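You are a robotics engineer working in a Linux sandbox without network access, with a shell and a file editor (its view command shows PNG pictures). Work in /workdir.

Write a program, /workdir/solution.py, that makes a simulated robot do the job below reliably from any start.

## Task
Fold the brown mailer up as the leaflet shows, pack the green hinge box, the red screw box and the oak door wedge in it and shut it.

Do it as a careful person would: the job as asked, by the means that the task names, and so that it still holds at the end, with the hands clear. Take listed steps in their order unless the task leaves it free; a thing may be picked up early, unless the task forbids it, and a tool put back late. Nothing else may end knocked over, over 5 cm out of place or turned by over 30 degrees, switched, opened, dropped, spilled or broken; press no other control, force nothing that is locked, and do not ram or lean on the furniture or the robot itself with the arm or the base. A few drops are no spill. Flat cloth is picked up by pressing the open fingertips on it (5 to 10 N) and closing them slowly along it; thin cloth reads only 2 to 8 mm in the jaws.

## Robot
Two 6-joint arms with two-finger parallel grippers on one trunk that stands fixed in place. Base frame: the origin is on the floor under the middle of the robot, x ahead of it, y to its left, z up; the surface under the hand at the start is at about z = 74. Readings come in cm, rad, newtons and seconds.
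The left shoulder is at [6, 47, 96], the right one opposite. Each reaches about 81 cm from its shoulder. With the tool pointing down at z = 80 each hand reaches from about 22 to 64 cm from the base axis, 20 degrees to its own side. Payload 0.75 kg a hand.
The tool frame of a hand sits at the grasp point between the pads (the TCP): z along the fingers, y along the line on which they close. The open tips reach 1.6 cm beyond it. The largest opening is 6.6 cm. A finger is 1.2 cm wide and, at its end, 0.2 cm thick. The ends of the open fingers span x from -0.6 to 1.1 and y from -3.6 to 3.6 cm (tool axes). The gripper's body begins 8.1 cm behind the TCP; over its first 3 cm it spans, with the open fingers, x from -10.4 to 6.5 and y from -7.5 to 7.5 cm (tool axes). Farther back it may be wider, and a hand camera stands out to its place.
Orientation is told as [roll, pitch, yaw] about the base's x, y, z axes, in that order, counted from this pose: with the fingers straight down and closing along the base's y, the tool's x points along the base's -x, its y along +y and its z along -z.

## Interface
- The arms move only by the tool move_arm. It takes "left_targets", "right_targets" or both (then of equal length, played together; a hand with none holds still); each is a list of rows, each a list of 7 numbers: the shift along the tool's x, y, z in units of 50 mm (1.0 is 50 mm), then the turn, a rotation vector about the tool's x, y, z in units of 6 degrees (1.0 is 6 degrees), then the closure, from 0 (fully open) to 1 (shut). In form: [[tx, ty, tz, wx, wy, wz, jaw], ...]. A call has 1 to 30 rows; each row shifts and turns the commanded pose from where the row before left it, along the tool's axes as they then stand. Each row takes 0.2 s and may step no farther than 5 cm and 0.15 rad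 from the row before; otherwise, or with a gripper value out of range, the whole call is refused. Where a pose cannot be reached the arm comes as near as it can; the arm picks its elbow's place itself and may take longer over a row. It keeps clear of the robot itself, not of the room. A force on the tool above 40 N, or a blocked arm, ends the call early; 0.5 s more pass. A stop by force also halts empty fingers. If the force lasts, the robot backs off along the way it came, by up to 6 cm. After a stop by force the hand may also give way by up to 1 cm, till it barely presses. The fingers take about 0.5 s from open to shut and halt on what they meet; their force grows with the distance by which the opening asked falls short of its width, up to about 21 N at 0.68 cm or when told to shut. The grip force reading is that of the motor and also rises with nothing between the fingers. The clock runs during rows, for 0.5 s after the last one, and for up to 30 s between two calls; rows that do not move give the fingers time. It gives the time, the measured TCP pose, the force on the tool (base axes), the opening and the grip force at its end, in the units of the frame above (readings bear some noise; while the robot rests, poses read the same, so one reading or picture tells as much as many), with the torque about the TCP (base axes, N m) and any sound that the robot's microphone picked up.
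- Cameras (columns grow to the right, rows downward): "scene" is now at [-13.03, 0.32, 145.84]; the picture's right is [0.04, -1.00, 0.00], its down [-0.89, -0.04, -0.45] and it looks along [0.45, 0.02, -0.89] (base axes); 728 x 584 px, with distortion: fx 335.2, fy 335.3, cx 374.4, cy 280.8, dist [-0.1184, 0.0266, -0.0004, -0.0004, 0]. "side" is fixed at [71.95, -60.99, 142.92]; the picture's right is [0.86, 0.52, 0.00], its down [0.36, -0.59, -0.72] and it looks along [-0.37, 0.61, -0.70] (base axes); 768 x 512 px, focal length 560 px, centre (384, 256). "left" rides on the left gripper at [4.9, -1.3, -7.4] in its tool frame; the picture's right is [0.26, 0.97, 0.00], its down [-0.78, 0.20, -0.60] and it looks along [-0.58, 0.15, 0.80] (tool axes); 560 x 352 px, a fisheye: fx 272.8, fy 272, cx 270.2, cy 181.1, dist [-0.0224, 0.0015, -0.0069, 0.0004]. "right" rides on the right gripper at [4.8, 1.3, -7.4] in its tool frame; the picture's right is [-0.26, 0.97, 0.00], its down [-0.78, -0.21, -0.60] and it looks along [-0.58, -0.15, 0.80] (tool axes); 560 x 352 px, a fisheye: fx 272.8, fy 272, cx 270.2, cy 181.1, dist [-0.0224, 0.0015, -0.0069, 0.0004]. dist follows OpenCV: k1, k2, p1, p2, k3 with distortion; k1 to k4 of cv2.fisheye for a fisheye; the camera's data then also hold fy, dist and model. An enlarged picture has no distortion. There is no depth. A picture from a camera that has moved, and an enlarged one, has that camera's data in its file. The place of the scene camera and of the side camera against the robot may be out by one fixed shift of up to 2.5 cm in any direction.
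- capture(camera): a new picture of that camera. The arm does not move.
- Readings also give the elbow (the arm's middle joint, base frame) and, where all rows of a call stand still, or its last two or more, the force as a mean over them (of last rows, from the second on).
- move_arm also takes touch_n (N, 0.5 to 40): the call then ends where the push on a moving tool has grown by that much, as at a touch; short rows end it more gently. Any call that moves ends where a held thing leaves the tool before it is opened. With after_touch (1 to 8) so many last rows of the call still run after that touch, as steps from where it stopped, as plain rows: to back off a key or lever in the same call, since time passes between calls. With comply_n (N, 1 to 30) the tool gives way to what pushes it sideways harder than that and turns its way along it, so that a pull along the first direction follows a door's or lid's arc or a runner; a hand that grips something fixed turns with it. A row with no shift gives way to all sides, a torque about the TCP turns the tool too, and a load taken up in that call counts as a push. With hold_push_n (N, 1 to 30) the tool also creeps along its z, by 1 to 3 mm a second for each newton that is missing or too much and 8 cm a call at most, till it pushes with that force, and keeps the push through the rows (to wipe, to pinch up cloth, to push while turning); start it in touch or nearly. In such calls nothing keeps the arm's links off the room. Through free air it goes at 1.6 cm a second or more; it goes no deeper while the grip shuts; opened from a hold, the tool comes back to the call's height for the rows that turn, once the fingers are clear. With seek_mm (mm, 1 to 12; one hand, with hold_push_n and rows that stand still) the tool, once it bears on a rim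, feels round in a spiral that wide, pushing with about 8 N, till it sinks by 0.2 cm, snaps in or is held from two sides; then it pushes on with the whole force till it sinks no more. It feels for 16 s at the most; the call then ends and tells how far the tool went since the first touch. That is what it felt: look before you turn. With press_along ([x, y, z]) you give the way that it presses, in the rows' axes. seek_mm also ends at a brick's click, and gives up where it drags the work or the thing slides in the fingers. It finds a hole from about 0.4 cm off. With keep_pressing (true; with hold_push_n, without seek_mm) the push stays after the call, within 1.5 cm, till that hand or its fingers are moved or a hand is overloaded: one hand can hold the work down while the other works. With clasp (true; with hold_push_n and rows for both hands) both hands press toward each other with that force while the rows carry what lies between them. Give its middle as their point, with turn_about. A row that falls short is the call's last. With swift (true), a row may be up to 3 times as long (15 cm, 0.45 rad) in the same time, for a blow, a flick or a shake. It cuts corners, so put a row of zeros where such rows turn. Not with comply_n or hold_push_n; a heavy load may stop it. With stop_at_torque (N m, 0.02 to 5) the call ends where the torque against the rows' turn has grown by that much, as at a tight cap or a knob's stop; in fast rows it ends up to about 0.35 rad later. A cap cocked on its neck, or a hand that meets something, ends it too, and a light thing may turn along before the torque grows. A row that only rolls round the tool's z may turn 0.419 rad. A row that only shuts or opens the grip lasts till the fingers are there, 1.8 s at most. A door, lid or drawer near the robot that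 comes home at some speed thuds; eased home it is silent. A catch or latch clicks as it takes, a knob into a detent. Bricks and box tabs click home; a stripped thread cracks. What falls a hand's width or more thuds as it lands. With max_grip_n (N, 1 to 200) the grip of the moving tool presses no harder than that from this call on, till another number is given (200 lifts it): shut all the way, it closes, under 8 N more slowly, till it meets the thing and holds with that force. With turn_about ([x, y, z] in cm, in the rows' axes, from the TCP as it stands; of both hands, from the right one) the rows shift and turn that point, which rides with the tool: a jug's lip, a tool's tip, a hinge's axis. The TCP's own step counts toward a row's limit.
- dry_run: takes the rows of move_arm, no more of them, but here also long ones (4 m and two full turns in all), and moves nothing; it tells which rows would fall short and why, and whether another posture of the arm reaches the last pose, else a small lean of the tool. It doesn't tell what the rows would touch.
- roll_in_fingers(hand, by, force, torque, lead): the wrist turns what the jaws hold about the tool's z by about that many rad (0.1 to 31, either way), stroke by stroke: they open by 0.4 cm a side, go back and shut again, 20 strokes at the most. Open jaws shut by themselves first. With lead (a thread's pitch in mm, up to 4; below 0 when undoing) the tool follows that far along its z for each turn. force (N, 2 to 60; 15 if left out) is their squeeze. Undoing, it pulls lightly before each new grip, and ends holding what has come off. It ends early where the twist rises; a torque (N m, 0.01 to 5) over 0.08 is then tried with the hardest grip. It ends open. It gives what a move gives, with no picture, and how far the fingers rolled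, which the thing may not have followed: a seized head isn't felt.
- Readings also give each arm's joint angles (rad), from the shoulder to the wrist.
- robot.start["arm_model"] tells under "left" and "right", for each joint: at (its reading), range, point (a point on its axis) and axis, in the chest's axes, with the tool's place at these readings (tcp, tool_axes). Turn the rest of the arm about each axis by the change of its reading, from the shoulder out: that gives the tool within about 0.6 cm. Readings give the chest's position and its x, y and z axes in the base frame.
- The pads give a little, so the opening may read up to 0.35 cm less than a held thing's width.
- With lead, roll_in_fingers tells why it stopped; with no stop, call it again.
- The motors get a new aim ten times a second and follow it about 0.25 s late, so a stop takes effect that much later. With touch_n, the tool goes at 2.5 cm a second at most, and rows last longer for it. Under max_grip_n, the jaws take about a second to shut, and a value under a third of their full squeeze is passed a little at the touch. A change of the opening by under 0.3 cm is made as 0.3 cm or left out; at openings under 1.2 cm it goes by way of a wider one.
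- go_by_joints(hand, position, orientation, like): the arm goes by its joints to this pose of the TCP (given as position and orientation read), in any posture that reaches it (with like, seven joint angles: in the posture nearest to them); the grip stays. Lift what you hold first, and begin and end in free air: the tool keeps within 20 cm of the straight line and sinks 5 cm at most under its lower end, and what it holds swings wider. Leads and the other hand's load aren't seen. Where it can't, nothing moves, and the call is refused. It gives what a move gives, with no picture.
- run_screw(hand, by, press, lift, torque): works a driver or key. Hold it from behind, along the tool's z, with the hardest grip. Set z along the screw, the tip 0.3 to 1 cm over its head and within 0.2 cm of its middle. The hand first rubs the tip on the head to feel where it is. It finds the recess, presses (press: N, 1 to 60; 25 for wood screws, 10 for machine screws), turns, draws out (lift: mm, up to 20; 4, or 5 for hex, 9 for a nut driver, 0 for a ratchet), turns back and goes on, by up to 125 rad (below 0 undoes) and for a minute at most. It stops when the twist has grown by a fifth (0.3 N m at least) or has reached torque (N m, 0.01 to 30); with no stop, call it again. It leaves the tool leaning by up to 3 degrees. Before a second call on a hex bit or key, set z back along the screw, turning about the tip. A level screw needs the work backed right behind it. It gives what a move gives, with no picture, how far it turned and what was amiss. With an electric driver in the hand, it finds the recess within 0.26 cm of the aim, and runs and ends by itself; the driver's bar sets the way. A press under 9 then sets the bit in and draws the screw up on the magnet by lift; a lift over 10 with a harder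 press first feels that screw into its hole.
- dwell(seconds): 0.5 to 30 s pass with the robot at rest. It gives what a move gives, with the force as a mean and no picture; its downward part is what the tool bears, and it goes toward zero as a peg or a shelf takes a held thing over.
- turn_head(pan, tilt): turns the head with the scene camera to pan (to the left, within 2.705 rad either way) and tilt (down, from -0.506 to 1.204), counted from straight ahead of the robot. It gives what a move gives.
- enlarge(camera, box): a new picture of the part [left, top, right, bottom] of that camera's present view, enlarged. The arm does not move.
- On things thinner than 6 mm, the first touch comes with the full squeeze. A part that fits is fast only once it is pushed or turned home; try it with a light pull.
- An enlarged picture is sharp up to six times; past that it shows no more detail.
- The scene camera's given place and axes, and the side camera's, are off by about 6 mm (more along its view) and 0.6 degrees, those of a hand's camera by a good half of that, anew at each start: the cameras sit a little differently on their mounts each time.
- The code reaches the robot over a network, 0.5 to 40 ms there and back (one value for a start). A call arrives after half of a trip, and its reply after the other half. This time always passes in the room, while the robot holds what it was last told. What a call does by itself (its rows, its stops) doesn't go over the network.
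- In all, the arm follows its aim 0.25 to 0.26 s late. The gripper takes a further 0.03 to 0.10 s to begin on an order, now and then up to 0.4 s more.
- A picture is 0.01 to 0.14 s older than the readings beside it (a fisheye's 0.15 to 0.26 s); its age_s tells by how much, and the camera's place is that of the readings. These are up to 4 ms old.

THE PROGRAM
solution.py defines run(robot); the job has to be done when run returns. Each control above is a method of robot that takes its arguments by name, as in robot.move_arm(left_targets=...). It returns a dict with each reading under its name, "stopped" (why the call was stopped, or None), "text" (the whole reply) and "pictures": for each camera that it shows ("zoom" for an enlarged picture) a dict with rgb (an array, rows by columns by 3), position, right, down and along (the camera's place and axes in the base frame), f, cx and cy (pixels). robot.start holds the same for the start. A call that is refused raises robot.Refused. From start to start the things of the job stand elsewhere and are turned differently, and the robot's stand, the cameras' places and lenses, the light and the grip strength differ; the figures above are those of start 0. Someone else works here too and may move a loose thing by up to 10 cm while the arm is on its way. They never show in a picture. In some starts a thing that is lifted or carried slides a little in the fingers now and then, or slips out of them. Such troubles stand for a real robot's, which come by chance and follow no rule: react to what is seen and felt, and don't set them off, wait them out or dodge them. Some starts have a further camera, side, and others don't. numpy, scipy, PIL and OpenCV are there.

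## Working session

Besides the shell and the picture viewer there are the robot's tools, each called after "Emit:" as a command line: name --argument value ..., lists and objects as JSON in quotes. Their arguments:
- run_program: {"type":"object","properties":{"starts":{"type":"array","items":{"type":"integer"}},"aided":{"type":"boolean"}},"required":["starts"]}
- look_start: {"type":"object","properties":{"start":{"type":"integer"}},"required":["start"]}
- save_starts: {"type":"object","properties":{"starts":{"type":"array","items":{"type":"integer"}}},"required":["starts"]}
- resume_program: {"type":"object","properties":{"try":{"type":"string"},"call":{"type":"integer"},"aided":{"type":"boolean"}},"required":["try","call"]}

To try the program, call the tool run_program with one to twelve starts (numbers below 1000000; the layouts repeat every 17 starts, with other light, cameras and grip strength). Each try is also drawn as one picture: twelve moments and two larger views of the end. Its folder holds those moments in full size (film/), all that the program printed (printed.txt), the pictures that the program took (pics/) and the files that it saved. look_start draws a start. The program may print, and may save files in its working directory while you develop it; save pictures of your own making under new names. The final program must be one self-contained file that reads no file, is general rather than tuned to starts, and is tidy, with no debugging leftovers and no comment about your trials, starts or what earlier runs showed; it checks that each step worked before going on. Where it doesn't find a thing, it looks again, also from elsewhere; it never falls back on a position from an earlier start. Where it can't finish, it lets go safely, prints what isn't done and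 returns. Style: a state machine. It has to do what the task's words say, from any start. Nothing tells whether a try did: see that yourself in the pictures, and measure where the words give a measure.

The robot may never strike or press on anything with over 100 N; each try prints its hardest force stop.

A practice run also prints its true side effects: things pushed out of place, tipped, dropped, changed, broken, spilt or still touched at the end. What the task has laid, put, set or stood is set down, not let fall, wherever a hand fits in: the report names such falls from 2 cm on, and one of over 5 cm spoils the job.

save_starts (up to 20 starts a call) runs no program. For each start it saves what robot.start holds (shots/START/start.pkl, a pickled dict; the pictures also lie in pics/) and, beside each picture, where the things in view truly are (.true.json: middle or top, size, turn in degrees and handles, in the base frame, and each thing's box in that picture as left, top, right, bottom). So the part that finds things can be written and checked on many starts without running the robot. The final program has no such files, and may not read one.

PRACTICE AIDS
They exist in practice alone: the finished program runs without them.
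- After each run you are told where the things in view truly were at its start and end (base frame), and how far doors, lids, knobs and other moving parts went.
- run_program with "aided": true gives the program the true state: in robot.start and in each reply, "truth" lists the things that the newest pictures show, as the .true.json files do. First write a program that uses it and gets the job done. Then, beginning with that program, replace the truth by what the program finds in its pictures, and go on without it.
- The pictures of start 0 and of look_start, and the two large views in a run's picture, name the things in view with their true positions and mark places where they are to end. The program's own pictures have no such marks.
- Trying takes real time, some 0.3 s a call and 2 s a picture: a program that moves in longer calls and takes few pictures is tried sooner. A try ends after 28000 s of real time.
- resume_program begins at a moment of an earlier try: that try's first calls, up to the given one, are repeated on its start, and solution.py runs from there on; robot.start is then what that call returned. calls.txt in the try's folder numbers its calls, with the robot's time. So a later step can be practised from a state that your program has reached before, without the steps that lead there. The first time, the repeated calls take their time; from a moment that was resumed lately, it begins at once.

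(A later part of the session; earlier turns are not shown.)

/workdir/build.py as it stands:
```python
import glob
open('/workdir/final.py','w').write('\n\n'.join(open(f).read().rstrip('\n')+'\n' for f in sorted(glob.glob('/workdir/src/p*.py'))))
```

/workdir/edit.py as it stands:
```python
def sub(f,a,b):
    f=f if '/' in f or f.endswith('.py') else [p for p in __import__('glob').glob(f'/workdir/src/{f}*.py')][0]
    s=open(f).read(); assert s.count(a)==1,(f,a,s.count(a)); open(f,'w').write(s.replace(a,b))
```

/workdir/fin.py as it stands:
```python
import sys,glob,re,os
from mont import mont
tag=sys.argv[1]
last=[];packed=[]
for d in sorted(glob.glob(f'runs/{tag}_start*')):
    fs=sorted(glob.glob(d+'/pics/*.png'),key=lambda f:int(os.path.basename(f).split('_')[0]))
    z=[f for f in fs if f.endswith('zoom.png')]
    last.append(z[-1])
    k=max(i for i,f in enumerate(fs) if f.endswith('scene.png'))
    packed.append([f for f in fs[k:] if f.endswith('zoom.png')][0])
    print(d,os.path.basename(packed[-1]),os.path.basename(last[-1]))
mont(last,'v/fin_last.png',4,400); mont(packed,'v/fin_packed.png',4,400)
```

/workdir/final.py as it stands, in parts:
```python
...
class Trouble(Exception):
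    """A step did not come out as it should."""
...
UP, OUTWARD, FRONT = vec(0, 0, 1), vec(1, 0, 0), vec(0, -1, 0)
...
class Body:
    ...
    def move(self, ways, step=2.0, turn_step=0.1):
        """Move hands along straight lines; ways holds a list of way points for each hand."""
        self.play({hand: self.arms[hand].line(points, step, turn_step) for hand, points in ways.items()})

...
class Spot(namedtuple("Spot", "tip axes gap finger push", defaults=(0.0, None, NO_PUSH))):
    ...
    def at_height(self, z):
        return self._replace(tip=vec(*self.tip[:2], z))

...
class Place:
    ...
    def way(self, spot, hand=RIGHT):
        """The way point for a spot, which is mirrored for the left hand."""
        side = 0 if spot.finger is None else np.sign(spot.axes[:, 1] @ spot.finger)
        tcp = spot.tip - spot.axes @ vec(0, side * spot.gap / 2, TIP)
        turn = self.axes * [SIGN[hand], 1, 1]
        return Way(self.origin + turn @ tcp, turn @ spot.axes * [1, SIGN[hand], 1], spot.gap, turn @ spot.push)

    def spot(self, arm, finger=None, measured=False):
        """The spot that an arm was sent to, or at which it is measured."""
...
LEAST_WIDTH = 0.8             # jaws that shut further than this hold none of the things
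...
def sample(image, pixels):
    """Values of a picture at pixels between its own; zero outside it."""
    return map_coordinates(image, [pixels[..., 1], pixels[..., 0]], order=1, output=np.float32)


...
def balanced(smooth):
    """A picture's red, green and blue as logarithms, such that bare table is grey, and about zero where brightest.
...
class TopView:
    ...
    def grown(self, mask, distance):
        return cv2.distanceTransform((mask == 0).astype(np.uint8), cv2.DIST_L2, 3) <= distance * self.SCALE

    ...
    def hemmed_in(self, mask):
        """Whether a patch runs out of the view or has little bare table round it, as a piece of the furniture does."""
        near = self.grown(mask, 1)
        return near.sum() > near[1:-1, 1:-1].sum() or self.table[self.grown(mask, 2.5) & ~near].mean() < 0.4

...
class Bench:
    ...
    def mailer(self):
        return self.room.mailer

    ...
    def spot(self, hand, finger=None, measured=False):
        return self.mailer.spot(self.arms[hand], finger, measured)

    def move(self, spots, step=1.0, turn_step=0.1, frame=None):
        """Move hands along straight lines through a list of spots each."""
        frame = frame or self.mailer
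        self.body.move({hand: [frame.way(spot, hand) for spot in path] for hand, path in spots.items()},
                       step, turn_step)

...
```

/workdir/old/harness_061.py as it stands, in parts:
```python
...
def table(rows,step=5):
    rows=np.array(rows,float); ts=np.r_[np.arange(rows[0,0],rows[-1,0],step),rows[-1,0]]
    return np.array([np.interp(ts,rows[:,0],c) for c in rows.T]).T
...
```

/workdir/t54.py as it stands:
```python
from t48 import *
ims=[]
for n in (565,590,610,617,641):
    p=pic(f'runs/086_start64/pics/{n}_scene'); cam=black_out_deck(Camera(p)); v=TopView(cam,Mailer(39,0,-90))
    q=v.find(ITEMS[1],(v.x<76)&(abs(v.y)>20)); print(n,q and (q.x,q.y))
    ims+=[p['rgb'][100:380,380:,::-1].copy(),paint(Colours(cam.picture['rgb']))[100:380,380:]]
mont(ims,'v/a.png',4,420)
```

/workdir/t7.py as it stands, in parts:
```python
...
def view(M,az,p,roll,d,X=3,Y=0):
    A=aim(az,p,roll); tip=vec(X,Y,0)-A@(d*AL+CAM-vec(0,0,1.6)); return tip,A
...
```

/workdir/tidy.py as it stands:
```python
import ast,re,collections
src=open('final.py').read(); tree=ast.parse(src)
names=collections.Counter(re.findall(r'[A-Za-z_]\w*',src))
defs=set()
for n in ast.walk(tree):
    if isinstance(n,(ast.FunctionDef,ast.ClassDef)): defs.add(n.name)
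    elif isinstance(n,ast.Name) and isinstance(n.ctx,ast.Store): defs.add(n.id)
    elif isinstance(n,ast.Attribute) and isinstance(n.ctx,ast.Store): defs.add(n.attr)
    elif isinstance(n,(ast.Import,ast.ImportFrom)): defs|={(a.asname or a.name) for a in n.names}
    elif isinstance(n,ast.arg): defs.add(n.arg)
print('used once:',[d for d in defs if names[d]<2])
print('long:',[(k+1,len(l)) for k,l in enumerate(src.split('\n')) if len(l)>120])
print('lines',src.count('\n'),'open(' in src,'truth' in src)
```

```bash
cd /workdir && export OMP_NUM_THREADS=1 && cat > _e.py <<'E'
from edit import sub
sub('p6',"""        self.mailer = self.grown(sum(""","""        self.light = sample(colours.light, pixels)
        self.mailer = self.grown(sum(""")
sub('p6',"""    def hemmed_in(self, mask):
        \"\"\"Whether a patch runs out of the view or has little bare table round it, as a piece of the furniture does.\"\"\"
        near = self.grown(mask, 1)
        return near.sum() > near[1:-1, 1:-1].sum() or self.table[self.grown(mask, 2.5) & ~near].mean() < 0.4
""","""    def is_furniture(self, mask, colour):
        \"\"\"Whether a patch is of dark wood, runs out of the view or has little bare table round it.\"\"\"
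        near = self.grown(mask, 1)
        return (colour == "card" and np.median(self.light[mask]) < -1.25 or near.sum() > near[1:-1, 1:-1].sum()
                or self.table[self.grown(mask, 2.5) & ~near].mean() < 0.4)
""")
sub('p6',"self.hemmed_in(solid)","self.is_furniture(solid, item.colour)")
sub('p9',"return (behind < 15 * (aside > 26)) & ~(","return (view.x < 74) & (behind < 15 * (aside > 26)) & ~(")
E
python3 _e.py; python3 t54.py; python3 build.py && python3 tidy.py && cp final.py solution.py; sed -n 290,418p src/p9_job.py
```

```text
565 (np.float64(49.40317820658344), np.float64(-39.24188422247447))
590 (np.float64(49.40317820658344), np.float64(-39.24188422247447))
610 None
617 None
641 None
used once: []
long: []
lines 2110 False False
            along, across = vec(0, s * cos(wall), sin(wall)), vec(0, -s * sin(wall), cos(wall))
            radial, ahead = (cos(a) * OUTWARD + sin(a) * across for a in (angle, angle + 90))
            x, y, _ = vec(EAR_X, s * FLOOR_Y, 0) + 1.5 * along + 3.3 * radial - 0.25 * ahead
            return Spot(vec(x, y, 1.6), axes, np.clip(outer - s * y, 0, WIDE), inner, force * ahead * [1, 1, 0])

        behind = Spot(vec(12.4, s * (8.2 + 3.5 * cos(wall) - 5.3 * sin(ear)), 1.6), axes, 0.9, inner)
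        self.hold(OTHER[hand], FLOOR_HOLD, 12, 8.5, behind.moved(4.4, 0, 0.4))
        self.move({hand: [behind]}, 2.0)
        rows = ramp([(ear, wall, 9.3, 0), (45, wall, 9.3, 1), (100, wall, 9.2, 2), (125, wall + 4, 7.4, 1.5),
                     (150, 88, 5.85, 0)], 10)
        self.move({hand: [at(*row) for row in rows]}, 0.8)
        self.body.dwell(8)
        self.move({hand: [Spot(vec(x, s * 5.85, 1.6), axes, gap, -inner)
                          for x, gap in ((6.5, 2.6), (7.2, 3.3), (9, 3.5), (12, 3.5), (16.5, 3.5))]}, 0.8)
        self.let_go(OTHER[hand], 0, 0, 8.5)
        self.expect({f"{hand} {end} ear": 88})

    def curl_side(self, hand):
        """Bend the end of a side up a little, to get a finger under it."""
        self.lift_edge(hand, FLOOR_HOLD, 8.5, vec(INNER_X, -0.7, 0), OUTWARD, STRIP_X - INNER_X, astride(74), 49)
        self.let_go(OTHER[hand], 0, 0, 8.5)
        self.expect({f"{hand} inner wall": 10, f"{hand} wall top": 5})

    def raise_side(self, hand):
        """Lift a side from below, so that its outer wall stays well off the table."""
        under = Spot(vec(21.9, 0, 0), astride(48), WIDE, LOWER)
        landed = self.hold(OTHER[hand], FLOOR_HOLD, 16, 8.5, under.moved(2.5, 0, 2.5), under.moved(2.2, 0, 0))
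        under = under.at_height(landed[hand].tip[2] + 0.25)
        self.move({hand: [under.moved(1.5, 0, 0), under]})
        rows = ramp([(0, 18, 4.8, 0, 48, WIDE), (5, 35, 4, 1, 48, WIDE), (15, 45, 3.3, 1.5, 48, WIDE),
                     (35, 50, 3, 2, 48, WIDE), (70, 55, 3, 2.5, 35, 4.5)], 5)
        path = [Spot(strip_point(wall, roll, along, 0.2), astride(pitch), gap, LOWER, force * slope(wall + roll + 90))
                for wall, roll, along, force, pitch, gap in rows]
        self.move({hand: path}, 0.8)
        self.body.dwell(6)
        self.move({hand: path[:3:-2] + [under.moved(0.3, 0, 4), under.moved(4.3, 0, 5)]}, 1.2)
        self.let_go(OTHER[hand], 0, 0, 8.5)
        self.expect({f"{hand} outer wall": 36, f"{hand} inner wall": 12, f"{hand} wall top": 3})

    def square_walls(self):
        """Push both long walls upright again, or their ears stand too high for the inner walls to roll over."""
        def back(angle, force=0):
            tip, _ = on_panel("back wall", {"back wall": angle}, 7.8, FLOOR_Y + 4.6, 0.45)
            return Spot(tip, aim(196, 19), push=FRONT * force)

        def front(angle, force=0):
            tip, _ = on_panel("front wall", {"front wall": angle}, 6.3, -FLOOR_Y - 5.2, 0.3)
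            return Spot(tip, aim(125, 45), push=-FRONT * force)

        behind = back(min(self.mailer.folds["back wall"], 82) - 14)
        before = front(min(self.mailer.folds["front wall"], 82) - 16).moved(1, 0, 1)
        self.hold(RIGHT, Spot(vec(0, -1, CARD), aim(-90, 100), 4), 14, 8.5, behind.moved(9, 1, 1))
        self.move({LEFT: [behind, back(88, 1), back(101, 3.5)]})
        self.body.dwell(4)
        self.move({LEFT: [back(88), back(70), back(70).moved(9, 1, 1)]})
        self.expect({"back wall": 88})
        self.travel({LEFT: before})
        self.move({LEFT: [front(85, 1), front(99, 3)]})
        self.body.dwell(4)
        self.move({LEFT: [front(85), before]})
        self.let_go(RIGHT, 0, 0, 8.5)
        self.expect({"front wall": 89})

    def roll_sides(self):
        """Raise the outer walls and roll the inner walls over the ears, down to their slots.

        A side that is rolled already is only pinched, to hold the box.
        """
        def at(_, wall, roll, along, pitch, lean, play, inward, downward):
            tip = strip_point(wall, roll, along)
            gap = np.clip((FLOOR_X + CARD / 2 + play - tip[0]) / sin(pitch), 0, WIDE) if wall > 85 else WIDE
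            return Spot(tip, astride(pitch, lean), gap, UPPER, vec(-inward, 0, -downward))

        again = 7 * (max(map(self.mailer.roll, HANDS)) > 70)
        rows = ramp([(0, 34, 15, 3, 35, 0, 3, 0, 0), (4, 60, 22, 3, 35, 0, 3, 1.5, -0.5),
                     (8, 86, 40, 3, 35, 0, 1.5, 2.5, 1.5), (11, 88, 70, 2.8, 44, 0, 0.4, 2, 4),
                     (14, 88, 95, 2.7, 56, -5, 0, 0, 6), (17, 88, 115, 2.9, 68, -10, 0, 0, 6),
                     (20, 88, 135, 3.4, 78, -16, -0.1, 0, 5), (23, 89, 157, 4.1, 85, -20, -0.2, 0, 2 + again),
                     (26, 90, 180, 3.9, 85, -20, -0.55, 0, again - 2)], 1)
        self.unpressed = list(HANDS)
        rolled, wide = {hand: self.mailer.rolled(hand) for hand in HANDS}, SIDE_PINCH.opened(4.5)
        self.approach({hand: wide.backed(6.5) if rolled[hand] else Spot(vec(21, 0, 8), astride(35), 5, UPPER)
                       for hand in HANDS})
        for hand in filter(rolled.get, HANDS):
            self.move({hand: [wide]})
            upright = SIDE_PINCH._replace(axes=astride(91, -20))
            self.move({hand: [upright] * 4 + [upright.pushing(0, 0, -14)]})
        if not all(rolled.values()):
            self.move({hand: [at(*row) for row in rows] for hand in HANDS if not rolled[hand]}, 0.8, 0.06)
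        self.move(both([SIDE_PINCH.pushing(0, 0, 2)] * 5))
        spots = {hand: SIDE_PINCH.at_height(self.spot(hand, measured=True).tip[2]) for hand in HANDS}
        for hand in filter(self.jammed, HANDS):
            spots[hand] = rocked(spots[hand], -7)
            self.move({hand: [spots[hand]] * 5}, turn_step=0.04)
        jammed = {hand: self.jammed(hand) for hand in HANDS}
        if not any(jammed.values()):
            self.room.mailer = self.mailer.moved_to(SIDES_PLACE)
        self.move({hand: [spot] for hand, spot in spots.items()}, 1.0, 0.04)
        back = [at(*row[:6], 1, 0, 0) for row in rows[-3:13:-2]]
        for hand in sorted(HANDS, key=lambda hand: (not jammed[hand], rolled[hand])):
            if not jammed[hand]:
                self.seat_tabs(hand, spots[hand])
            self.move({hand: back + [back[-1].moved(4, 0, 5)]})
        self.expect(SIDES_ROLLED)

    def jammed(self, hand):
        """Whether the tabs of a pinched side drag on the floor short of their slots; rocking outward lifts them."""
        return self.arms[hand].width > 1.33

    def seat_tabs(self, hand, pinch):
        """Rock the jaws inward on a pinched side, which draws its inner wall down along the outer one."""
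        self.move({hand: [rocked(pinch, 12.5)] * 3}, turn_step=0.04)
        self.move({hand: [rocked(pinch, 12.5).opened(2.2)] * 4})
        self.move({hand: [pinch.opened(2.2)]})

    def press_ridge(self, hand):
        """Press the top of a side down till the tabs of its inner wall sit in their slots."""
        top = Spot(vec(8.85, -2.2, 6.65), aim(180, 88), 2)
        self.approach({hand: top.moved(0, 0, 2.5)})
        for force in (8, 18):
            self.move({hand: [top, top.pushing(0, 0, -force)]}, 0.7)
        self.move({hand: [top, top.moved(0, 0, 2.5)]})
        self.unpressed.remove(hand)

    # Packing

    def open_table(self, view):
        """The part of a view that shows neither the leaflet nor the box."""
        behind, aside = view.x - self.room.leaflet.x, np.abs(view.y - self.room.leaflet.y)
```

```bash
cd /workdir && export OMP_NUM_THREADS=1 && cat > _e.py <<'E'
from edit import sub
sub('p9',"""    def set_down(self, hand, way, above):""","""    def move_held(self, hand, way, step=2.0):
        self.body.move({hand: [way]}, step)
        if self.arms[hand].width < LEAST_WIDTH:
            raise Trouble("the thing has slipped out")

    def set_down(self, hand, way, above):""")
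sub('p9',"""            self.body.move({hand: [goal]}, 1.2)
            if arm.width < LEAST_WIDTH:
                raise Trouble("the thing has slipped out")
""","""            self.move_held(hand, goal, 1.2)
""")
sub('p9',"self.body.move({hand: [start._replace(p=start.p + 3 * UP)]})","self.move_held(hand, start._replace(p=start.p + 3 * UP))")
sub('p9',"""            way = self.mailer.way(self.spot(hand).at_height(above.tip[2]), hand)
            self.body.move({hand: [way]})
""","""            self.move_held(hand, self.mailer.way(self.spot(hand).at_height(above.tip[2]), hand))
""")
E
python3 _e.py; python3 build.py && python3 tidy.py && cp final.py solution.py; timeout 550 python3 dry.py 4 | tail -8 | cut -c1-100
```

```text
used once: []
long: []
lines 2112 False False
press_ridge right 8s cpu0.3 q4min 0.97  
pack green hinge box 35s cpu1.9 q4min 0.82  
pack oak door wedge 35s cpu2.0 q4min 0.82  
pack red screw box 35s cpu2.0 q4min 0.82  
fold_wings 29s cpu1.0 q4min 0.83  
crease_tuck_flap 31s cpu0.9 q4min 0.73  
tuck_in 20s cpu0.8 q4min 0.73  
press_lid 23s cpu0.6 q4min 0.73  
```

```bash
cd /workdir && cmp final.py solution.py && wc -l solution.py && python3 tidy.py && ls runs 2>/dev/null | tail -5; ls
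```

```text
2112 solution.py
used once: []
long: []
lines 2112 False False
090_start1050
090_start1055
090_start1058
090_start50
090_start66
__pycache__
_e.py
an1.py
an2.py
an3.py
an4.py
an5.py
an6.py
an7.py
an8.py
build.py
cal18.pkl
cal4.pkl
cal6.pkl
calposes.pkl
cam.py
clr.py
crop.py
cv.py
dev.py
dev_solution.py
devjob.py
dry.py
edit.py
ex_ear.py
ex_lid.py
ex_side.py
feas.py
fin.py
final.py
fit0.py
geo0.py
harness.py
lg.py
mont.py
mv.py
ob.py
odd.py
old
pe.py
pe1.pkl
pe1.py
pe2.py
pics
rp.sh
runs
shots
solution.py
src
srch.py
start0
t1.py
t10.py
t11.py
t12.py
t13.py
t14.py
t15.py
t16.py
t17.py
t18.py
t19.py
t2.py
t20.py
t21.py
t22.py
t23.py
t24.py
t25.py
t26.py
t27.py
t28.py
t29.py
t3.py
t30.py
t31.py
t32.py
t33.py
t34.py
t35.py
t36.py
t37.py
t38.py
t39.py
t4.py
t40.py
t41.py
t42.py
t43.py
t44.py
t45.py
t46.py
t47.py
t48.py
t49.py
t5.py
t50.py
t51.py
t52.py
t53.py
t54.py
t55.py
t6.py
t7.py
t8.py
t9.py
tidy.py
v
variants.py
```

Emit:
run_program --starts '[1041,1035,1033,1044,1053,1038,1012,1020,1043,1029]'

```text
start 1041: the program ran to its end; ended at 1098 s after 618 calls; force stops 0; side effects: none; picture: runs/091_start1041/film.png
truly, at the start (base frame, cm): brown mailer middle [35.0, -6.9, 74.1], turned -73.0 degrees; green hinge box middle [48.1, 24.5, 74.9], turned -3.0 degrees; brown mailer inside top [35.4, -6.7, 74.3], turned -73.0 degrees; red screw box middle [53.1, -33.1, 74.9], turned 8.0 degrees; oak door wedge middle [51.8, -24.4, 74.9], turned -90.0 degrees; brown mailer left wall top middle [30.3, 8.7, 74.1], turned to 0.0 degrees (shut 90.0, open 0.0); brown mailer left outer wall middle [31.3, 5.3, 74.1], turned to -0.0 degrees (shut 90.0, open 0.0); brown mailer left back ear middle [39.9, 6.9, 74.1], turned to 0.0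 degrees (shut 90.0, open 0.0); brown mailer left inner wall middle [29.3, 12.0, 74.1], turned to 0.0 degrees (shut 90.0, open 0.0); brown mailer right inner wall middle [40.7, -25.7, 74.1], turned to 0.0 degrees (shut 90.0, open 0.0); brown mailer left front ear middle [23.3, 1.9, 74.1], turned to -0.0 degrees (shut 90.0, open 0.0); brown mailer left lid wing middle [48.6, 8.5, 74.1], turned to 0.0 degrees (shut 90.0, open 0.0); brown mailer right wall top middle [39.7, -22.4, 74.1], turned to 0.0 degrees (shut 90.0, open 0.0); brown mailer back wall middle [43.4, -4.3, 74.1], turned to -0.0 degrees (shut 90.0, open 0.0); brown mailer right outer wall middle [38.7, -19.1, 74.1], turned to -0.0 degrees (shut 90.0, open 0.0); brown mailer right front ear middle [30.1, -20.6, 74.1], turned to -0.0 degrees (shut 90.0, open 0.0)
truly, at the end (base frame, cm): brown mailer middle [36.5, -1.2, 74.1], turned -91.0 degrees; green hinge box middle [37.2, 3.7, 75.2], turned -1.0 degrees; brown mailer inside top [36.9, -1.2, 74.3], turned -91.0 degrees; red screw box middle [36.9, -1.9, 75.2], turned 179.0 degrees; oak door wedge middle [36.6, -6.9, 75.2], turned 174.0 degrees; brown mailer right wall top middle [36.3, -10.4, 80.5], turned to 88.4 degrees (shut 90.0, open 0.0); brown mailer right front ear middle [33.1, -10.4, 77.2], turned to 89.5 degrees (shut 90.0, open 0.0); brown mailer right outer wall middle [36.3, -10.8, 77.3], turned to 89.6 degrees (shut 90.0, open 0.0); brown mailer right inner wall middle [36.3, -10.1, 77.4], turned to 91.5 degrees (shut 90.0, open 0.0); brown mailer right lid wing middle [36.4, -9.7, 77.9], turned to 88.5 degrees (shut 90.0, open 0.0); brown mailer left wall top middle [36.7, 8.1, 80.5], turned to 88.4 degrees (shut 90.0, open 0.0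); brown mailer right back ear middle [39.4, -10.5, 77.1], turned to 89.5 degrees (shut 90.0, open 0.0); brown mailer left front ear middle [33.5, 8.1, 77.2], turned to 89.5 degrees (shut 90.0, open 0.0); brown mailer left outer wall middle [36.7, 8.4, 77.3], turned to 89.6 degrees (shut 90.0, open 0.0); brown mailer left inner wall middle [36.7, 7.7, 77.4], turned to 91.0 degrees (shut 90.0, open 0.0); brown mailer left lid wing middle [36.8, 7.3, 77.9], turned to 89.0 degrees (shut 90.0, open 0.0)
truly, parts that move: brown mailer left wall top turns from 90 (shut) to 0 (open) degrees: 0 at the start, -0.3 to 89.7 on the way, 88.4 at the end; brown mailer left outer wall turns from 90 (shut) to 0 (open) degrees: -0 at the start, -0.1 to 90.4 on the way, 89.6 at the end; brown mailer left back ear turns from 90 (shut) to 0 (open) degrees: 0 at the start, -33 to 152 on the way, 89.5 at the end; brown mailer left inner wall turns from 90 (shut) to 0 (open) degrees: 0 at the start, 0 to 110.4 on the way, 91 at the end; brown mailer right inner wall turns from 90 (shut) to 0 (open) degrees: 0 at the start, 0 to 113.4 on the way, 91.5 at the end; brown mailer left front ear turns from 90 (shut) to 0 (open) degrees: -0 at the start, -52 to 149.8 on the way, 89.5 at the end; brown mailer left lid wing turns from 90 (shut) to 0 (open) degrees: 0 at the start, -15 to 91.8 on the way, 89 at the end; brown mailer right wall top turns from 90 (shut) to 0 (open) degrees: 0 at the start, -0.5 to 89.2 on the way, 88.4 at the end

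start 1035: the program ran to its end; ended at 1336 s after 744 calls; force stops 0; side effects: none; picture: runs/091_start1035/film.png
truly, at the start (base frame, cm): brown mailer middle [35.2, 7.9, 74.1], turned 147.0 degrees; green hinge box middle [34.0, 33.8, 74.9], turned 51.0 degrees; brown mailer inside top [35.0, 7.6, 74.3], turned 147.0 degrees; red screw box middle [32.0, -36.4, 74.9], turned -125.0 degrees; oak door wedge middle [46.5, -27.6, 74.9], turned -62.0 degrees; brown mailer front wall middle [40.0, 15.3, 74.1], turned to 0.0 degrees (shut 90.0, open 0.0); brown mailer right outer wall middle [24.6, 15.0, 74.1], turned to -0.0 degrees (shut 90.0, open 0.0); brown mailer right front ear middle [30.2, 21.6, 74.1], turned to -0.0 degrees (shut 90.0, open 0.0); brown mailer back wall middle [30.3, 0.6, 74.1], turned to -0.0 degrees (shut 90.0, open 0.0); brown mailer right wall top middle [21.6, 16.9, 74.1], turned to -0.0 degrees (shut 90.0, open 0.0); brown mailer right back ear middle [20.6, 7.2, 74.1], turned to 0.0 degrees (shut 90.0, open 0.0); brown mailer right inner wall middle [18.8, 18.8, 74.1], turned to 0.0 degrees (shut 90.0, open 0.0); brown mailer left front ear middle [49.8, 8.7, 74.1], turned to -0.0 degrees (shut 90.0, open 0.0); brown mailer left outer wall middle [45.8, 0.9, 74.1], turned to -0.0 degrees (shut 90.0, open 0.0); brown mailer left back ear middle [40.2, -5.8, 74.1], turned to 0.0 degrees (shut 90.0, open 0.0); brown mailer lid middle [25.6, -6.6, 74.1], turned to -0.0 degrees (shut 90.0, open 0.0)
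truly, at the end (base frame, cm): brown mailer middle [36.9, -0.8, 74.1], turned -90.0 degrees; green hinge box middle [37.2, 3.8, 75.2], turned -1.0 degrees; brown mailer inside top [37.3, -0.9, 74.3], turned -90.0 degrees; red screw box middle [37.5, -1.7, 75.2], turned 179.0 degrees; oak door wedge middle [37.0, -6.5, 75.2], turned 179.0 degrees; brown mailer right wall top middle [36.8, -10.1, 80.5], turned to 88.6 degrees (shut 90.0, open 0.0); brown mailer right front ear middle [33.6, -10.1, 77.2], turned to 89.5 degrees (shut 90.0, open 0.0); brown mailer right outer wall middle [36.8, -10.5, 77.3], turned to 89.6 degrees (shut 90.0, open 0.0); brown mailer right inner wall middle [36.8, -9.8, 77.4], turned to 91.5 degrees (shut 90.0, open 0.0); brown mailer right lid wing middle [36.9, -9.4, 77.9], turned to 88.2 degrees (shut 90.0, open 0.0); brown mailer left wall top middle [36.9, 8.4, 80.5], turned to 87.0 degrees (shut 90.0, open 0.0); brown mailer right back ear middle [39.9, -10.1, 77.1], turned to 89.5 degrees (shut 90.0, open 0.0); brown mailer left front ear middle [33.7, 8.4, 77.2], turned to 89.5 degrees (shut 90.0, open 0.0); brown mailer left outer wall middle [36.9, 8.8, 77.3], turned to 89.6 degrees (shut 90.0, open 0.0); brown mailer left inner wall middle [36.9, 8.0, 77.4], turned to 92.4 degrees (shut 90.0, open 0.0); brown mailer left lid wing middle [37.0, 7.6, 77.9], turned to 88.9 degrees (shut 90.0, open 0.0)
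truly, parts that move: brown mailer front wall turns from 90 (shut) to 0 (open) degrees: 0 at the start, 0 to 147 on the way, 89.3 at the end; brown mailer right outer wall turns from 90 (shut) to 0 (open) degrees: -0 at the start, -0.1 to 90.4 on the way, 89.6 at the end; brown mailer right front ear turns from 90 (shut) to 0 (open) degrees: -0 at the start, -36.7 to 149.3 on the way, 89.5 at the end; brown mailer back wall turns from 90 (shut) to 0 (open) degrees: -0 at the start, -0 to 149.5 on the way, 91 at the end; brown mailer right wall top turns from 90 (shut) to 0 (open) degrees: -0 at the start, -0.3 to 89.2 on the way, 88.6 at the end; brown mailer right back ear turns from 90 (shut) to 0 (open) degrees: 0 at the start, -19.5 to 155.9 on the way, 89.5 at the end; brown mailer right inner wall turns from 90 (shut) to 0 (open) degrees: 0 at the start, -0.1 to 110.2 on the way, 91.5 at the end; brown mailer left front ear turns from 90 (shut) to 0 (open) degrees: -0 at the start, -27.9 to 148.9 on the way, 89.5 at the end
inspect: the mailer does not look as it should
pack: the thing has slipped out

start 1033: the program ran to its end; ended at 1134 s after 655 calls; force stops 0; side effects: none; picture: runs/091_start1033/film.png
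truly, at the start (base frame, cm): brown mailer middle [41.3, 3.1, 74.1], turned 33.0 degrees; green hinge box middle [38.4, 38.8, 74.9], turned 142.0 degrees; brown mailer inside top [41.0, 3.5, 74.3], turned 33.0 degrees; red screw box middle [38.4, -31.0, 74.9], turned 125.0 degrees; oak door wedge middle [54.3, -29.0, 74.9], turned -35.0 degrees; brown mailer left front ear middle [36.1, -10.6, 74.1], turned to -0.0 degrees (shut 90.0, open 0.0); brown mailer back wall middle [36.4, 10.5, 74.1], turned to -0.0 degrees (shut 90.0, open 0.0); brown mailer lid middle [31.7, 17.7, 74.1], turned to -0.0 degrees (shut 90.0, open 0.0); brown mailer left lid wing middle [22.7, 11.9, 74.1], turned to -0.0 degrees (shut 90.0, open 0.0); brown mailer left wall top middle [27.7, -5.7, 74.1], turned to -0.0 degrees (shut 90.0, open 0.0); brown mailer left back ear middle [26.7, 4.0, 74.1], turned to 0.0 degrees (shut 90.0, open 0.0); brown mailer left inner wall middle [24.8, -7.6, 74.1], turned to -0.0 degrees (shut 90.0, open 0.0); brown mailer left outer wall middle [30.6, -3.8, 74.1], turned to -0.0 degrees (shut 90.0, open 0.0); brown mailer front wall middle [46.0, -4.2, 74.1], turned to 0.0 degrees (shut 90.0, open 0.0); brown mailer tuck flap middle [27.2, 24.7, 74.1], turned to -0.0 degrees (shut 90.0, open 0.0); brown mailer right lid wing middle [40.7, 23.7, 74.1], turned to 0.0 degrees (shut 90.0, open 0.0)
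truly, at the end (base frame, cm): brown mailer middle [36.2, -1.0, 74.1], turned -90.0 degrees; green hinge box middle [36.5, 3.8, 75.2], turned -1.0 degrees; brown mailer inside top [36.6, -1.0, 74.3], turned -90.0 degrees; red screw box middle [36.9, -1.7, 75.2], turned 0.0 degrees; oak door wedge middle [36.1, -6.3, 75.2], turned -179.0 degrees; brown mailer right wall top middle [36.1, -10.3, 80.5], turned to 88.4 degrees (shut 90.0, open 0.0); brown mailer right front ear middle [33.0, -10.2, 77.2], turned to 89.5 degrees (shut 90.0, open 0.0); brown mailer left wall top middle [36.2, 8.3, 80.5], turned to 87.9 degrees (shut 90.0, open 0.0); brown mailer right outer wall middle [36.1, -10.6, 77.3], turned to 89.6 degrees (shut 90.0, open 0.0); brown mailer right inner wall middle [36.1, -9.9, 77.4], turned to 91.5 degrees (shut 90.0, open 0.0); brown mailer right lid wing middle [36.3, -9.5, 77.9], turned to 88.4 degrees (shut 90.0, open 0.0); brown mailer left front ear middle [33.1, 8.3, 77.2], turned to 89.5 degrees (shut 90.0, open 0.0); brown mailer left outer wall middle [36.2, 8.6, 77.3], turned to 89.6 degrees (shut 90.0, open 0.0); brown mailer right back ear middle [39.2, -10.3, 77.1], turned to 89.5 degrees (shut 90.0, open 0.0); brown mailer left inner wall middle [36.2, 7.9, 77.4], turned to 91.4 degrees (shut 90.0, open 0.0); brown mailer left lid wing middle [36.4, 7.5, 77.9], turned to 89.0 degrees (shut 90.0, open 0.0)
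truly, parts that move: brown mailer left front ear turns from 90 (shut) to 0 (open) degrees: -0 at the start, -18.4 to 146.4 on the way, 89.5 at the end; brown mailer back wall turns from 90 (shut) to 0 (open) degrees: -0 at the start, -0.1 to 148 on the way, 90.9 at the end; brown mailer lid turns from 90 (shut) to 0 (open) degrees: -0 at the start, -41.8 to 91.5 on the way, 91.5 at the end; brown mailer left lid wing turns from 90 (shut) to 0 (open) degrees: -0 at the start, -14.4 to 89.9 on the way, 89 at the end; brown mailer left wall top turns from 90 (shut) to 0 (open) degrees: -0 at the start, -0.4 to 89.5 on the way, 87.9 at the end; brown mailer left back ear turns from 90 (shut) to 0 (open) degrees: 0 at the start, -28 to 152.5 on the way, 89.5 at the end; brown mailer left inner wall turns from 90 (shut) to 0 (open) degrees: -0 at the start, -0 to 109.7 on the way, 91.4 at the end; brown mailer left outer wall turns from 90 (shut) to 0 (open) degrees: -0 at the start, -0.1 to 90.4 on the way, 89.6 at the end

start 1044: the program ran to its end; ended at 1075 s after 594 calls; force stops 0; side effects: none; picture: runs/091_start1044/film.png
truly, at the start (base frame, cm): brown mailer middle [33.9, 0.9, 74.1], turned -67.0 degrees; green hinge box middle [41.0, 29.5, 74.9], turned 27.0 degrees; brown mailer inside top [34.2, 1.0, 74.3], turned -67.0 degrees; red screw box middle [38.5, -29.4, 74.9], turned -124.0 degrees; oak door wedge middle [39.0, -42.3, 74.9], turned -84.0 degrees; brown mailer right inner wall middle [41.5, -17.3, 74.1], turned to 0.0 degrees (shut 90.0, open 0.0); brown mailer right front ear middle [30.4, -13.3, 74.1], turned to -0.0 degrees (shut 90.0, open 0.0); brown mailer right wall top middle [40.2, -14.1, 74.1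], turned to 0.0 degrees (shut 90.0, open 0.0); brown mailer front wall middle [25.8, -2.5, 74.1], turned to 0.0 degrees (shut 90.0, open 0.0); brown mailer right outer wall middle [38.8, -10.9, 74.1], turned to -0.0 degrees (shut 90.0, open 0.0); brown mailer left front ear middle [21.3, 8.3, 74.1], turned to -0.0 degrees (shut 90.0, open 0.0); brown mailer left outer wall middle [28.9, 12.6, 74.1], turned to -0.0 degrees (shut 90.0, open 0.0); brown mailer left wall top middle [27.6, 15.8, 74.1], turned to 0.0 degrees (shut 90.0, open 0.0); brown mailer back wall middle [42.0, 4.3, 74.1], turned to -0.0 degrees (shut 90.0, open 0.0); brown mailer left back ear middle [37.3, 15.0, 74.1], turned to 0.0 degrees (shut 90.0, open 0.0); brown mailer left inner wall middle [26.3, 19.0, 74.1], turned to 0.0 degrees (shut 90.0, open 0.0)
truly, at the end (base frame, cm): brown mailer middle [36.6, -0.9, 74.1], turned -90.0 degrees; green hinge box middle [37.3, 3.9, 75.2], turned 0.0 degrees; brown mailer inside top [37.0, -0.9, 74.3], turned -90.0 degrees; red screw box middle [36.6, -1.5, 75.2], turned -180.0 degrees; oak door wedge middle [36.1, -6.4, 75.2], turned 177.0 degrees; brown mailer right wall top middle [36.6, -10.2, 80.5], turned to 88.3 degrees (shut 90.0, open 0.0); brown mailer right front ear middle [33.4, -10.2, 77.2], turned to 89.5 degrees (shut 90.0, open 0.0); brown mailer right outer wall middle [36.6, -10.5, 77.3], turned to 89.6 degrees (shut 90.0, open 0.0); brown mailer right inner wall middle [36.6, -9.9, 77.4], turned to 91.9 degrees (shut 90.0, open 0.0); brown mailer left wall top middle [36.6, 8.3, 80.5], turned to 87.1 degrees (shut 90.0, open 0.0); brown mailer right lid wing middle [36.7, -9.5, 77.9], turned to 88.1 degrees (shut 90.0, open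 0.0); brown mailer right back ear middle [39.7, -10.2, 77.1], turned to 89.5 degrees (shut 90.0, open 0.0); brown mailer left front ear middle [33.4, 8.3, 77.2], turned to 89.5 degrees (shut 90.0, open 0.0); brown mailer left outer wall middle [36.6, 8.7, 77.3], turned to 89.6 degrees (shut 90.0, open 0.0); brown mailer left inner wall middle [36.6, 8.0, 77.4], turned to 92.3 degrees (shut 90.0, open 0.0); brown mailer left lid wing middle [36.7, 7.6, 77.9], turned to 89.0 degrees (shut 90.0, open 0.0)
truly, parts that move: brown mailer right inner wall turns from 90 (shut) to 0 (open) degrees: 0 at the start, -0.1 to 111.5 on the way, 91.9 at the end; brown mailer right front ear turns from 90 (shut) to 0 (open) degrees: -0 at the start, -32.4 to 147.6 on the way, 89.5 at the end; brown mailer right wall top turns from 90 (shut) to 0 (open) degrees: 0 at the start, -0.4 to 88.5 on the way, 88.3 at the end; brown mailer front wall turns from 90 (shut) to 0 (open) degrees: 0 at the start, 0 to 147.5 on the way, 89.3 at the end; brown mailer right outer wall turns from 90 (shut) to 0 (open) degrees: -0 at the start, -0.1 to 90.4 on the way, 89.6 at the end; brown mailer left front ear turns from 90 (shut) to 0 (open) degrees: -0 at the start, -29.9 to 150.1 on the way, 89.5 at the end; brown mailer left outer wall turns from 90 (shut) to 0 (open) degrees: -0 at the start, -0.1 to 90.4 on the way, 89.6 at the end; brown mailer left wall top turns from 90 (shut) to 0 (open) degrees: 0 at the start, -0.3 to 89 on the way, 87.1 at the end

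start 1053: the program ran to its end; ended at 1106 s after 623 calls; force stops 0; side effects: none; picture: runs/091_start1053/film.png
truly, at the start (base frame, cm): brown mailer middle [25.1, -4.5, 74.1], turned -87.0 degrees; green hinge box middle [40.8, 31.1, 74.9], turned 30.0 degrees; brown mailer inside top [25.5, -4.4, 74.3], turned -87.0 degrees; red screw box middle [24.1, -42.5, 74.9], turned -18.0 degrees; oak door wedge middle [36.5, -33.3, 74.9], turned -63.0 degrees; brown mailer right lid wing middle [43.2, -14.3, 74.1], turned to 0.0 degrees (shut 90.0, open 0.0); brown mailer back wall middle [33.9, -4.0, 74.1], turned to -0.0 degrees (shut 90.0, open 0.0); brown mailer left outer wall middle [24.4, 8.3, 74.1], turned to -0.0 degrees (shut 90.0, open 0.0); brown mailer left back ear middle [33.1, 7.7, 74.1], turned to 0.0 degrees (shut 90.0, open 0.0); brown mailer right back ear middle [34.4, -15.7, 74.1], turned to 0.0 degrees (shut 90.0, open 0.0); brown mailer right inner wall middle [26.2, -24.1, 74.1], turned to 0.0 degrees (shut 90.0, open 0.0); brown mailer left wall top middle [24.2, 11.7, 74.1], turned to 0.0 degrees (shut 90.0, open 0.0); brown mailer front wall middle [16.4, -5.0, 74.1], turned to -0.0 degrees (shut 90.0, open 0.0); brown mailer right wall top middle [26.0, -20.7, 74.1], turned to 0.0 degrees (shut 90.0, open 0.0); brown mailer left front ear middle [15.8, 6.8, 74.1], turned to -0.0 degrees (shut 90.0, open 0.0); brown mailer left inner wall middle [24.0, 15.2, 74.1], turned to 0.0 degrees (shut 90.0, open 0.0)
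truly, at the end (base frame, cm): brown mailer middle [36.0, -0.7, 74.1], turned -90.0 degrees; green hinge box middle [36.5, 4.0, 75.2], turned 1.0 degrees; brown mailer inside top [36.4, -0.7, 74.3], turned -90.0 degrees; red screw box middle [36.3, -1.6, 75.2], turned -180.0 degrees; oak door wedge middle [36.3, -6.3, 75.2], turned 180.0 degrees; brown mailer right wall top middle [36.0, -10.0, 80.5], turned to 88.6 degrees (shut 90.0, open 0.0); brown mailer right front ear middle [32.8, -9.9, 77.2], turned to 89.5 degrees (shut 90.0, open 0.0); brown mailer right outer wall middle [36.0, -10.3, 77.3], turned to 89.6 degrees (shut 90.0, open 0.0); brown mailer right inner wall middle [36.0, -9.6, 77.4], turned to 91.3 degrees (shut 90.0, open 0.0); brown mailer right lid wing middle [36.1, -9.2, 77.9], turned to 88.5 degrees (shut 90.0, open 0.0); brown mailer left wall top middle [36.0, 8.6, 80.5], turned to 86.1 degrees (shut 90.0, open 0.0); brown mailer right back ear middle [39.1, -10.0, 77.1], turned to 89.5 degrees (shut 90.0, open 0.0); brown mailer left front ear middle [32.9, 8.6, 77.2], turned to 89.5 degrees (shut 90.0, open 0.0); brown mailer left outer wall middle [36.0, 8.9, 77.3], turned to 89.6 degrees (shut 90.0, open 0.0); brown mailer left inner wall middle [36.0, 8.2, 77.4], turned to 93.3 degrees (shut 90.0, open 0.0); brown mailer left lid wing middle [36.1, 7.8, 77.9], turned to 89.0 degrees (shut 90.0, open 0.0)
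truly, parts that move: brown mailer right lid wing turns from 90 (shut) to 0 (open) degrees: 0 at the start, -2.5 to 90.7 on the way, 88.5 at the end; brown mailer back wall turns from 90 (shut) to 0 (open) degrees: -0 at the start, -0 to 149.1 on the way, 91 at the end; brown mailer left outer wall turns from 90 (shut) to 0 (open) degrees: -0 at the start, -0.2 to 90.4 on the way, 89.6 at the end; brown mailer left back ear turns from 90 (shut) to 0 (open) degrees: 0 at the start, -31.4 to 154 on the way, 89.5 at the end; brown mailer right back ear turns from 90 (shut) to 0 (open) degrees: 0 at the start, -18.9 to 156.4 on the way, 89.5 at the end; brown mailer right inner wall turns from 90 (shut) to 0 (open) degrees: 0 at the start, 0 to 109.4 on the way, 91.3 at the end; brown mailer left wall top turns from 90 (shut) to 0 (open) degrees: 0 at the start, -0.4 to 87.6 on the way, 86.1 at the end; brown mailer front wall turns from 90 (shut) to 0 (open) degrees: -0 at the start, -0 to 149 on the way, 89.3 at the end

start 1038: the program ran to its end; ended at 1183 s after 702 calls; force stops 0; side effects: none; picture: runs/091_start1038/film.png
truly, at the start (base frame, cm): brown mailer middle [50.9, -0.6, 74.1], turned 88.0 degrees; green hinge box middle [43.8, 22.9, 74.9], turned -96.0 degrees; brown mailer inside top [50.5, -0.6, 74.3], turned 88.0 degrees; red screw box middle [30.9, -27.8, 74.9], turned -154.0 degrees; oak door wedge middle [52.3, -35.0, 74.9], turned 153.0 degrees; brown mailer right lid wing middle [33.7, 10.7, 74.1], turned to 0.0 degrees (shut 90.0, open 0.0); brown mailer lid middle [33.4, -0.1, 74.1], turned to -0.0 degrees (shut 90.0, open 0.0); brown mailer right back ear middle [42.5, 11.4, 74.1], turned to 0.0 degrees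 (shut 90.0, open 0.0); brown mailer back wall middle [42.1, -0.4, 74.1], turned to -0.0 degrees (shut 90.0, open 0.0); brown mailer tuck flap middle [25.2, 0.1, 74.1], turned to -0.0 degrees (shut 90.0, open 0.0); brown mailer left lid wing middle [33.1, -10.9, 74.1], turned to 0.0 degrees (shut 90.0, open 0.0); brown mailer right outer wall middle [51.2, 12.1, 74.1], turned to -0.0 degrees (shut 90.0, open 0.0); brown mailer right wall top middle [51.3, 15.6, 74.1], turned to 0.0 degrees (shut 90.0, open 0.0); brown mailer left back ear middle [41.9, -12.1, 74.1], turned to 0.0 degrees (shut 90.0, open 0.0); brown mailer right inner wall middle [51.4, 19.0, 74.1], turned to 0.0 degrees (shut 90.0, open 0.0); brown mailer left inner wall middle [50.3, -20.3, 74.1], turned to 0.0 degrees (shut 90.0, open 0.0)
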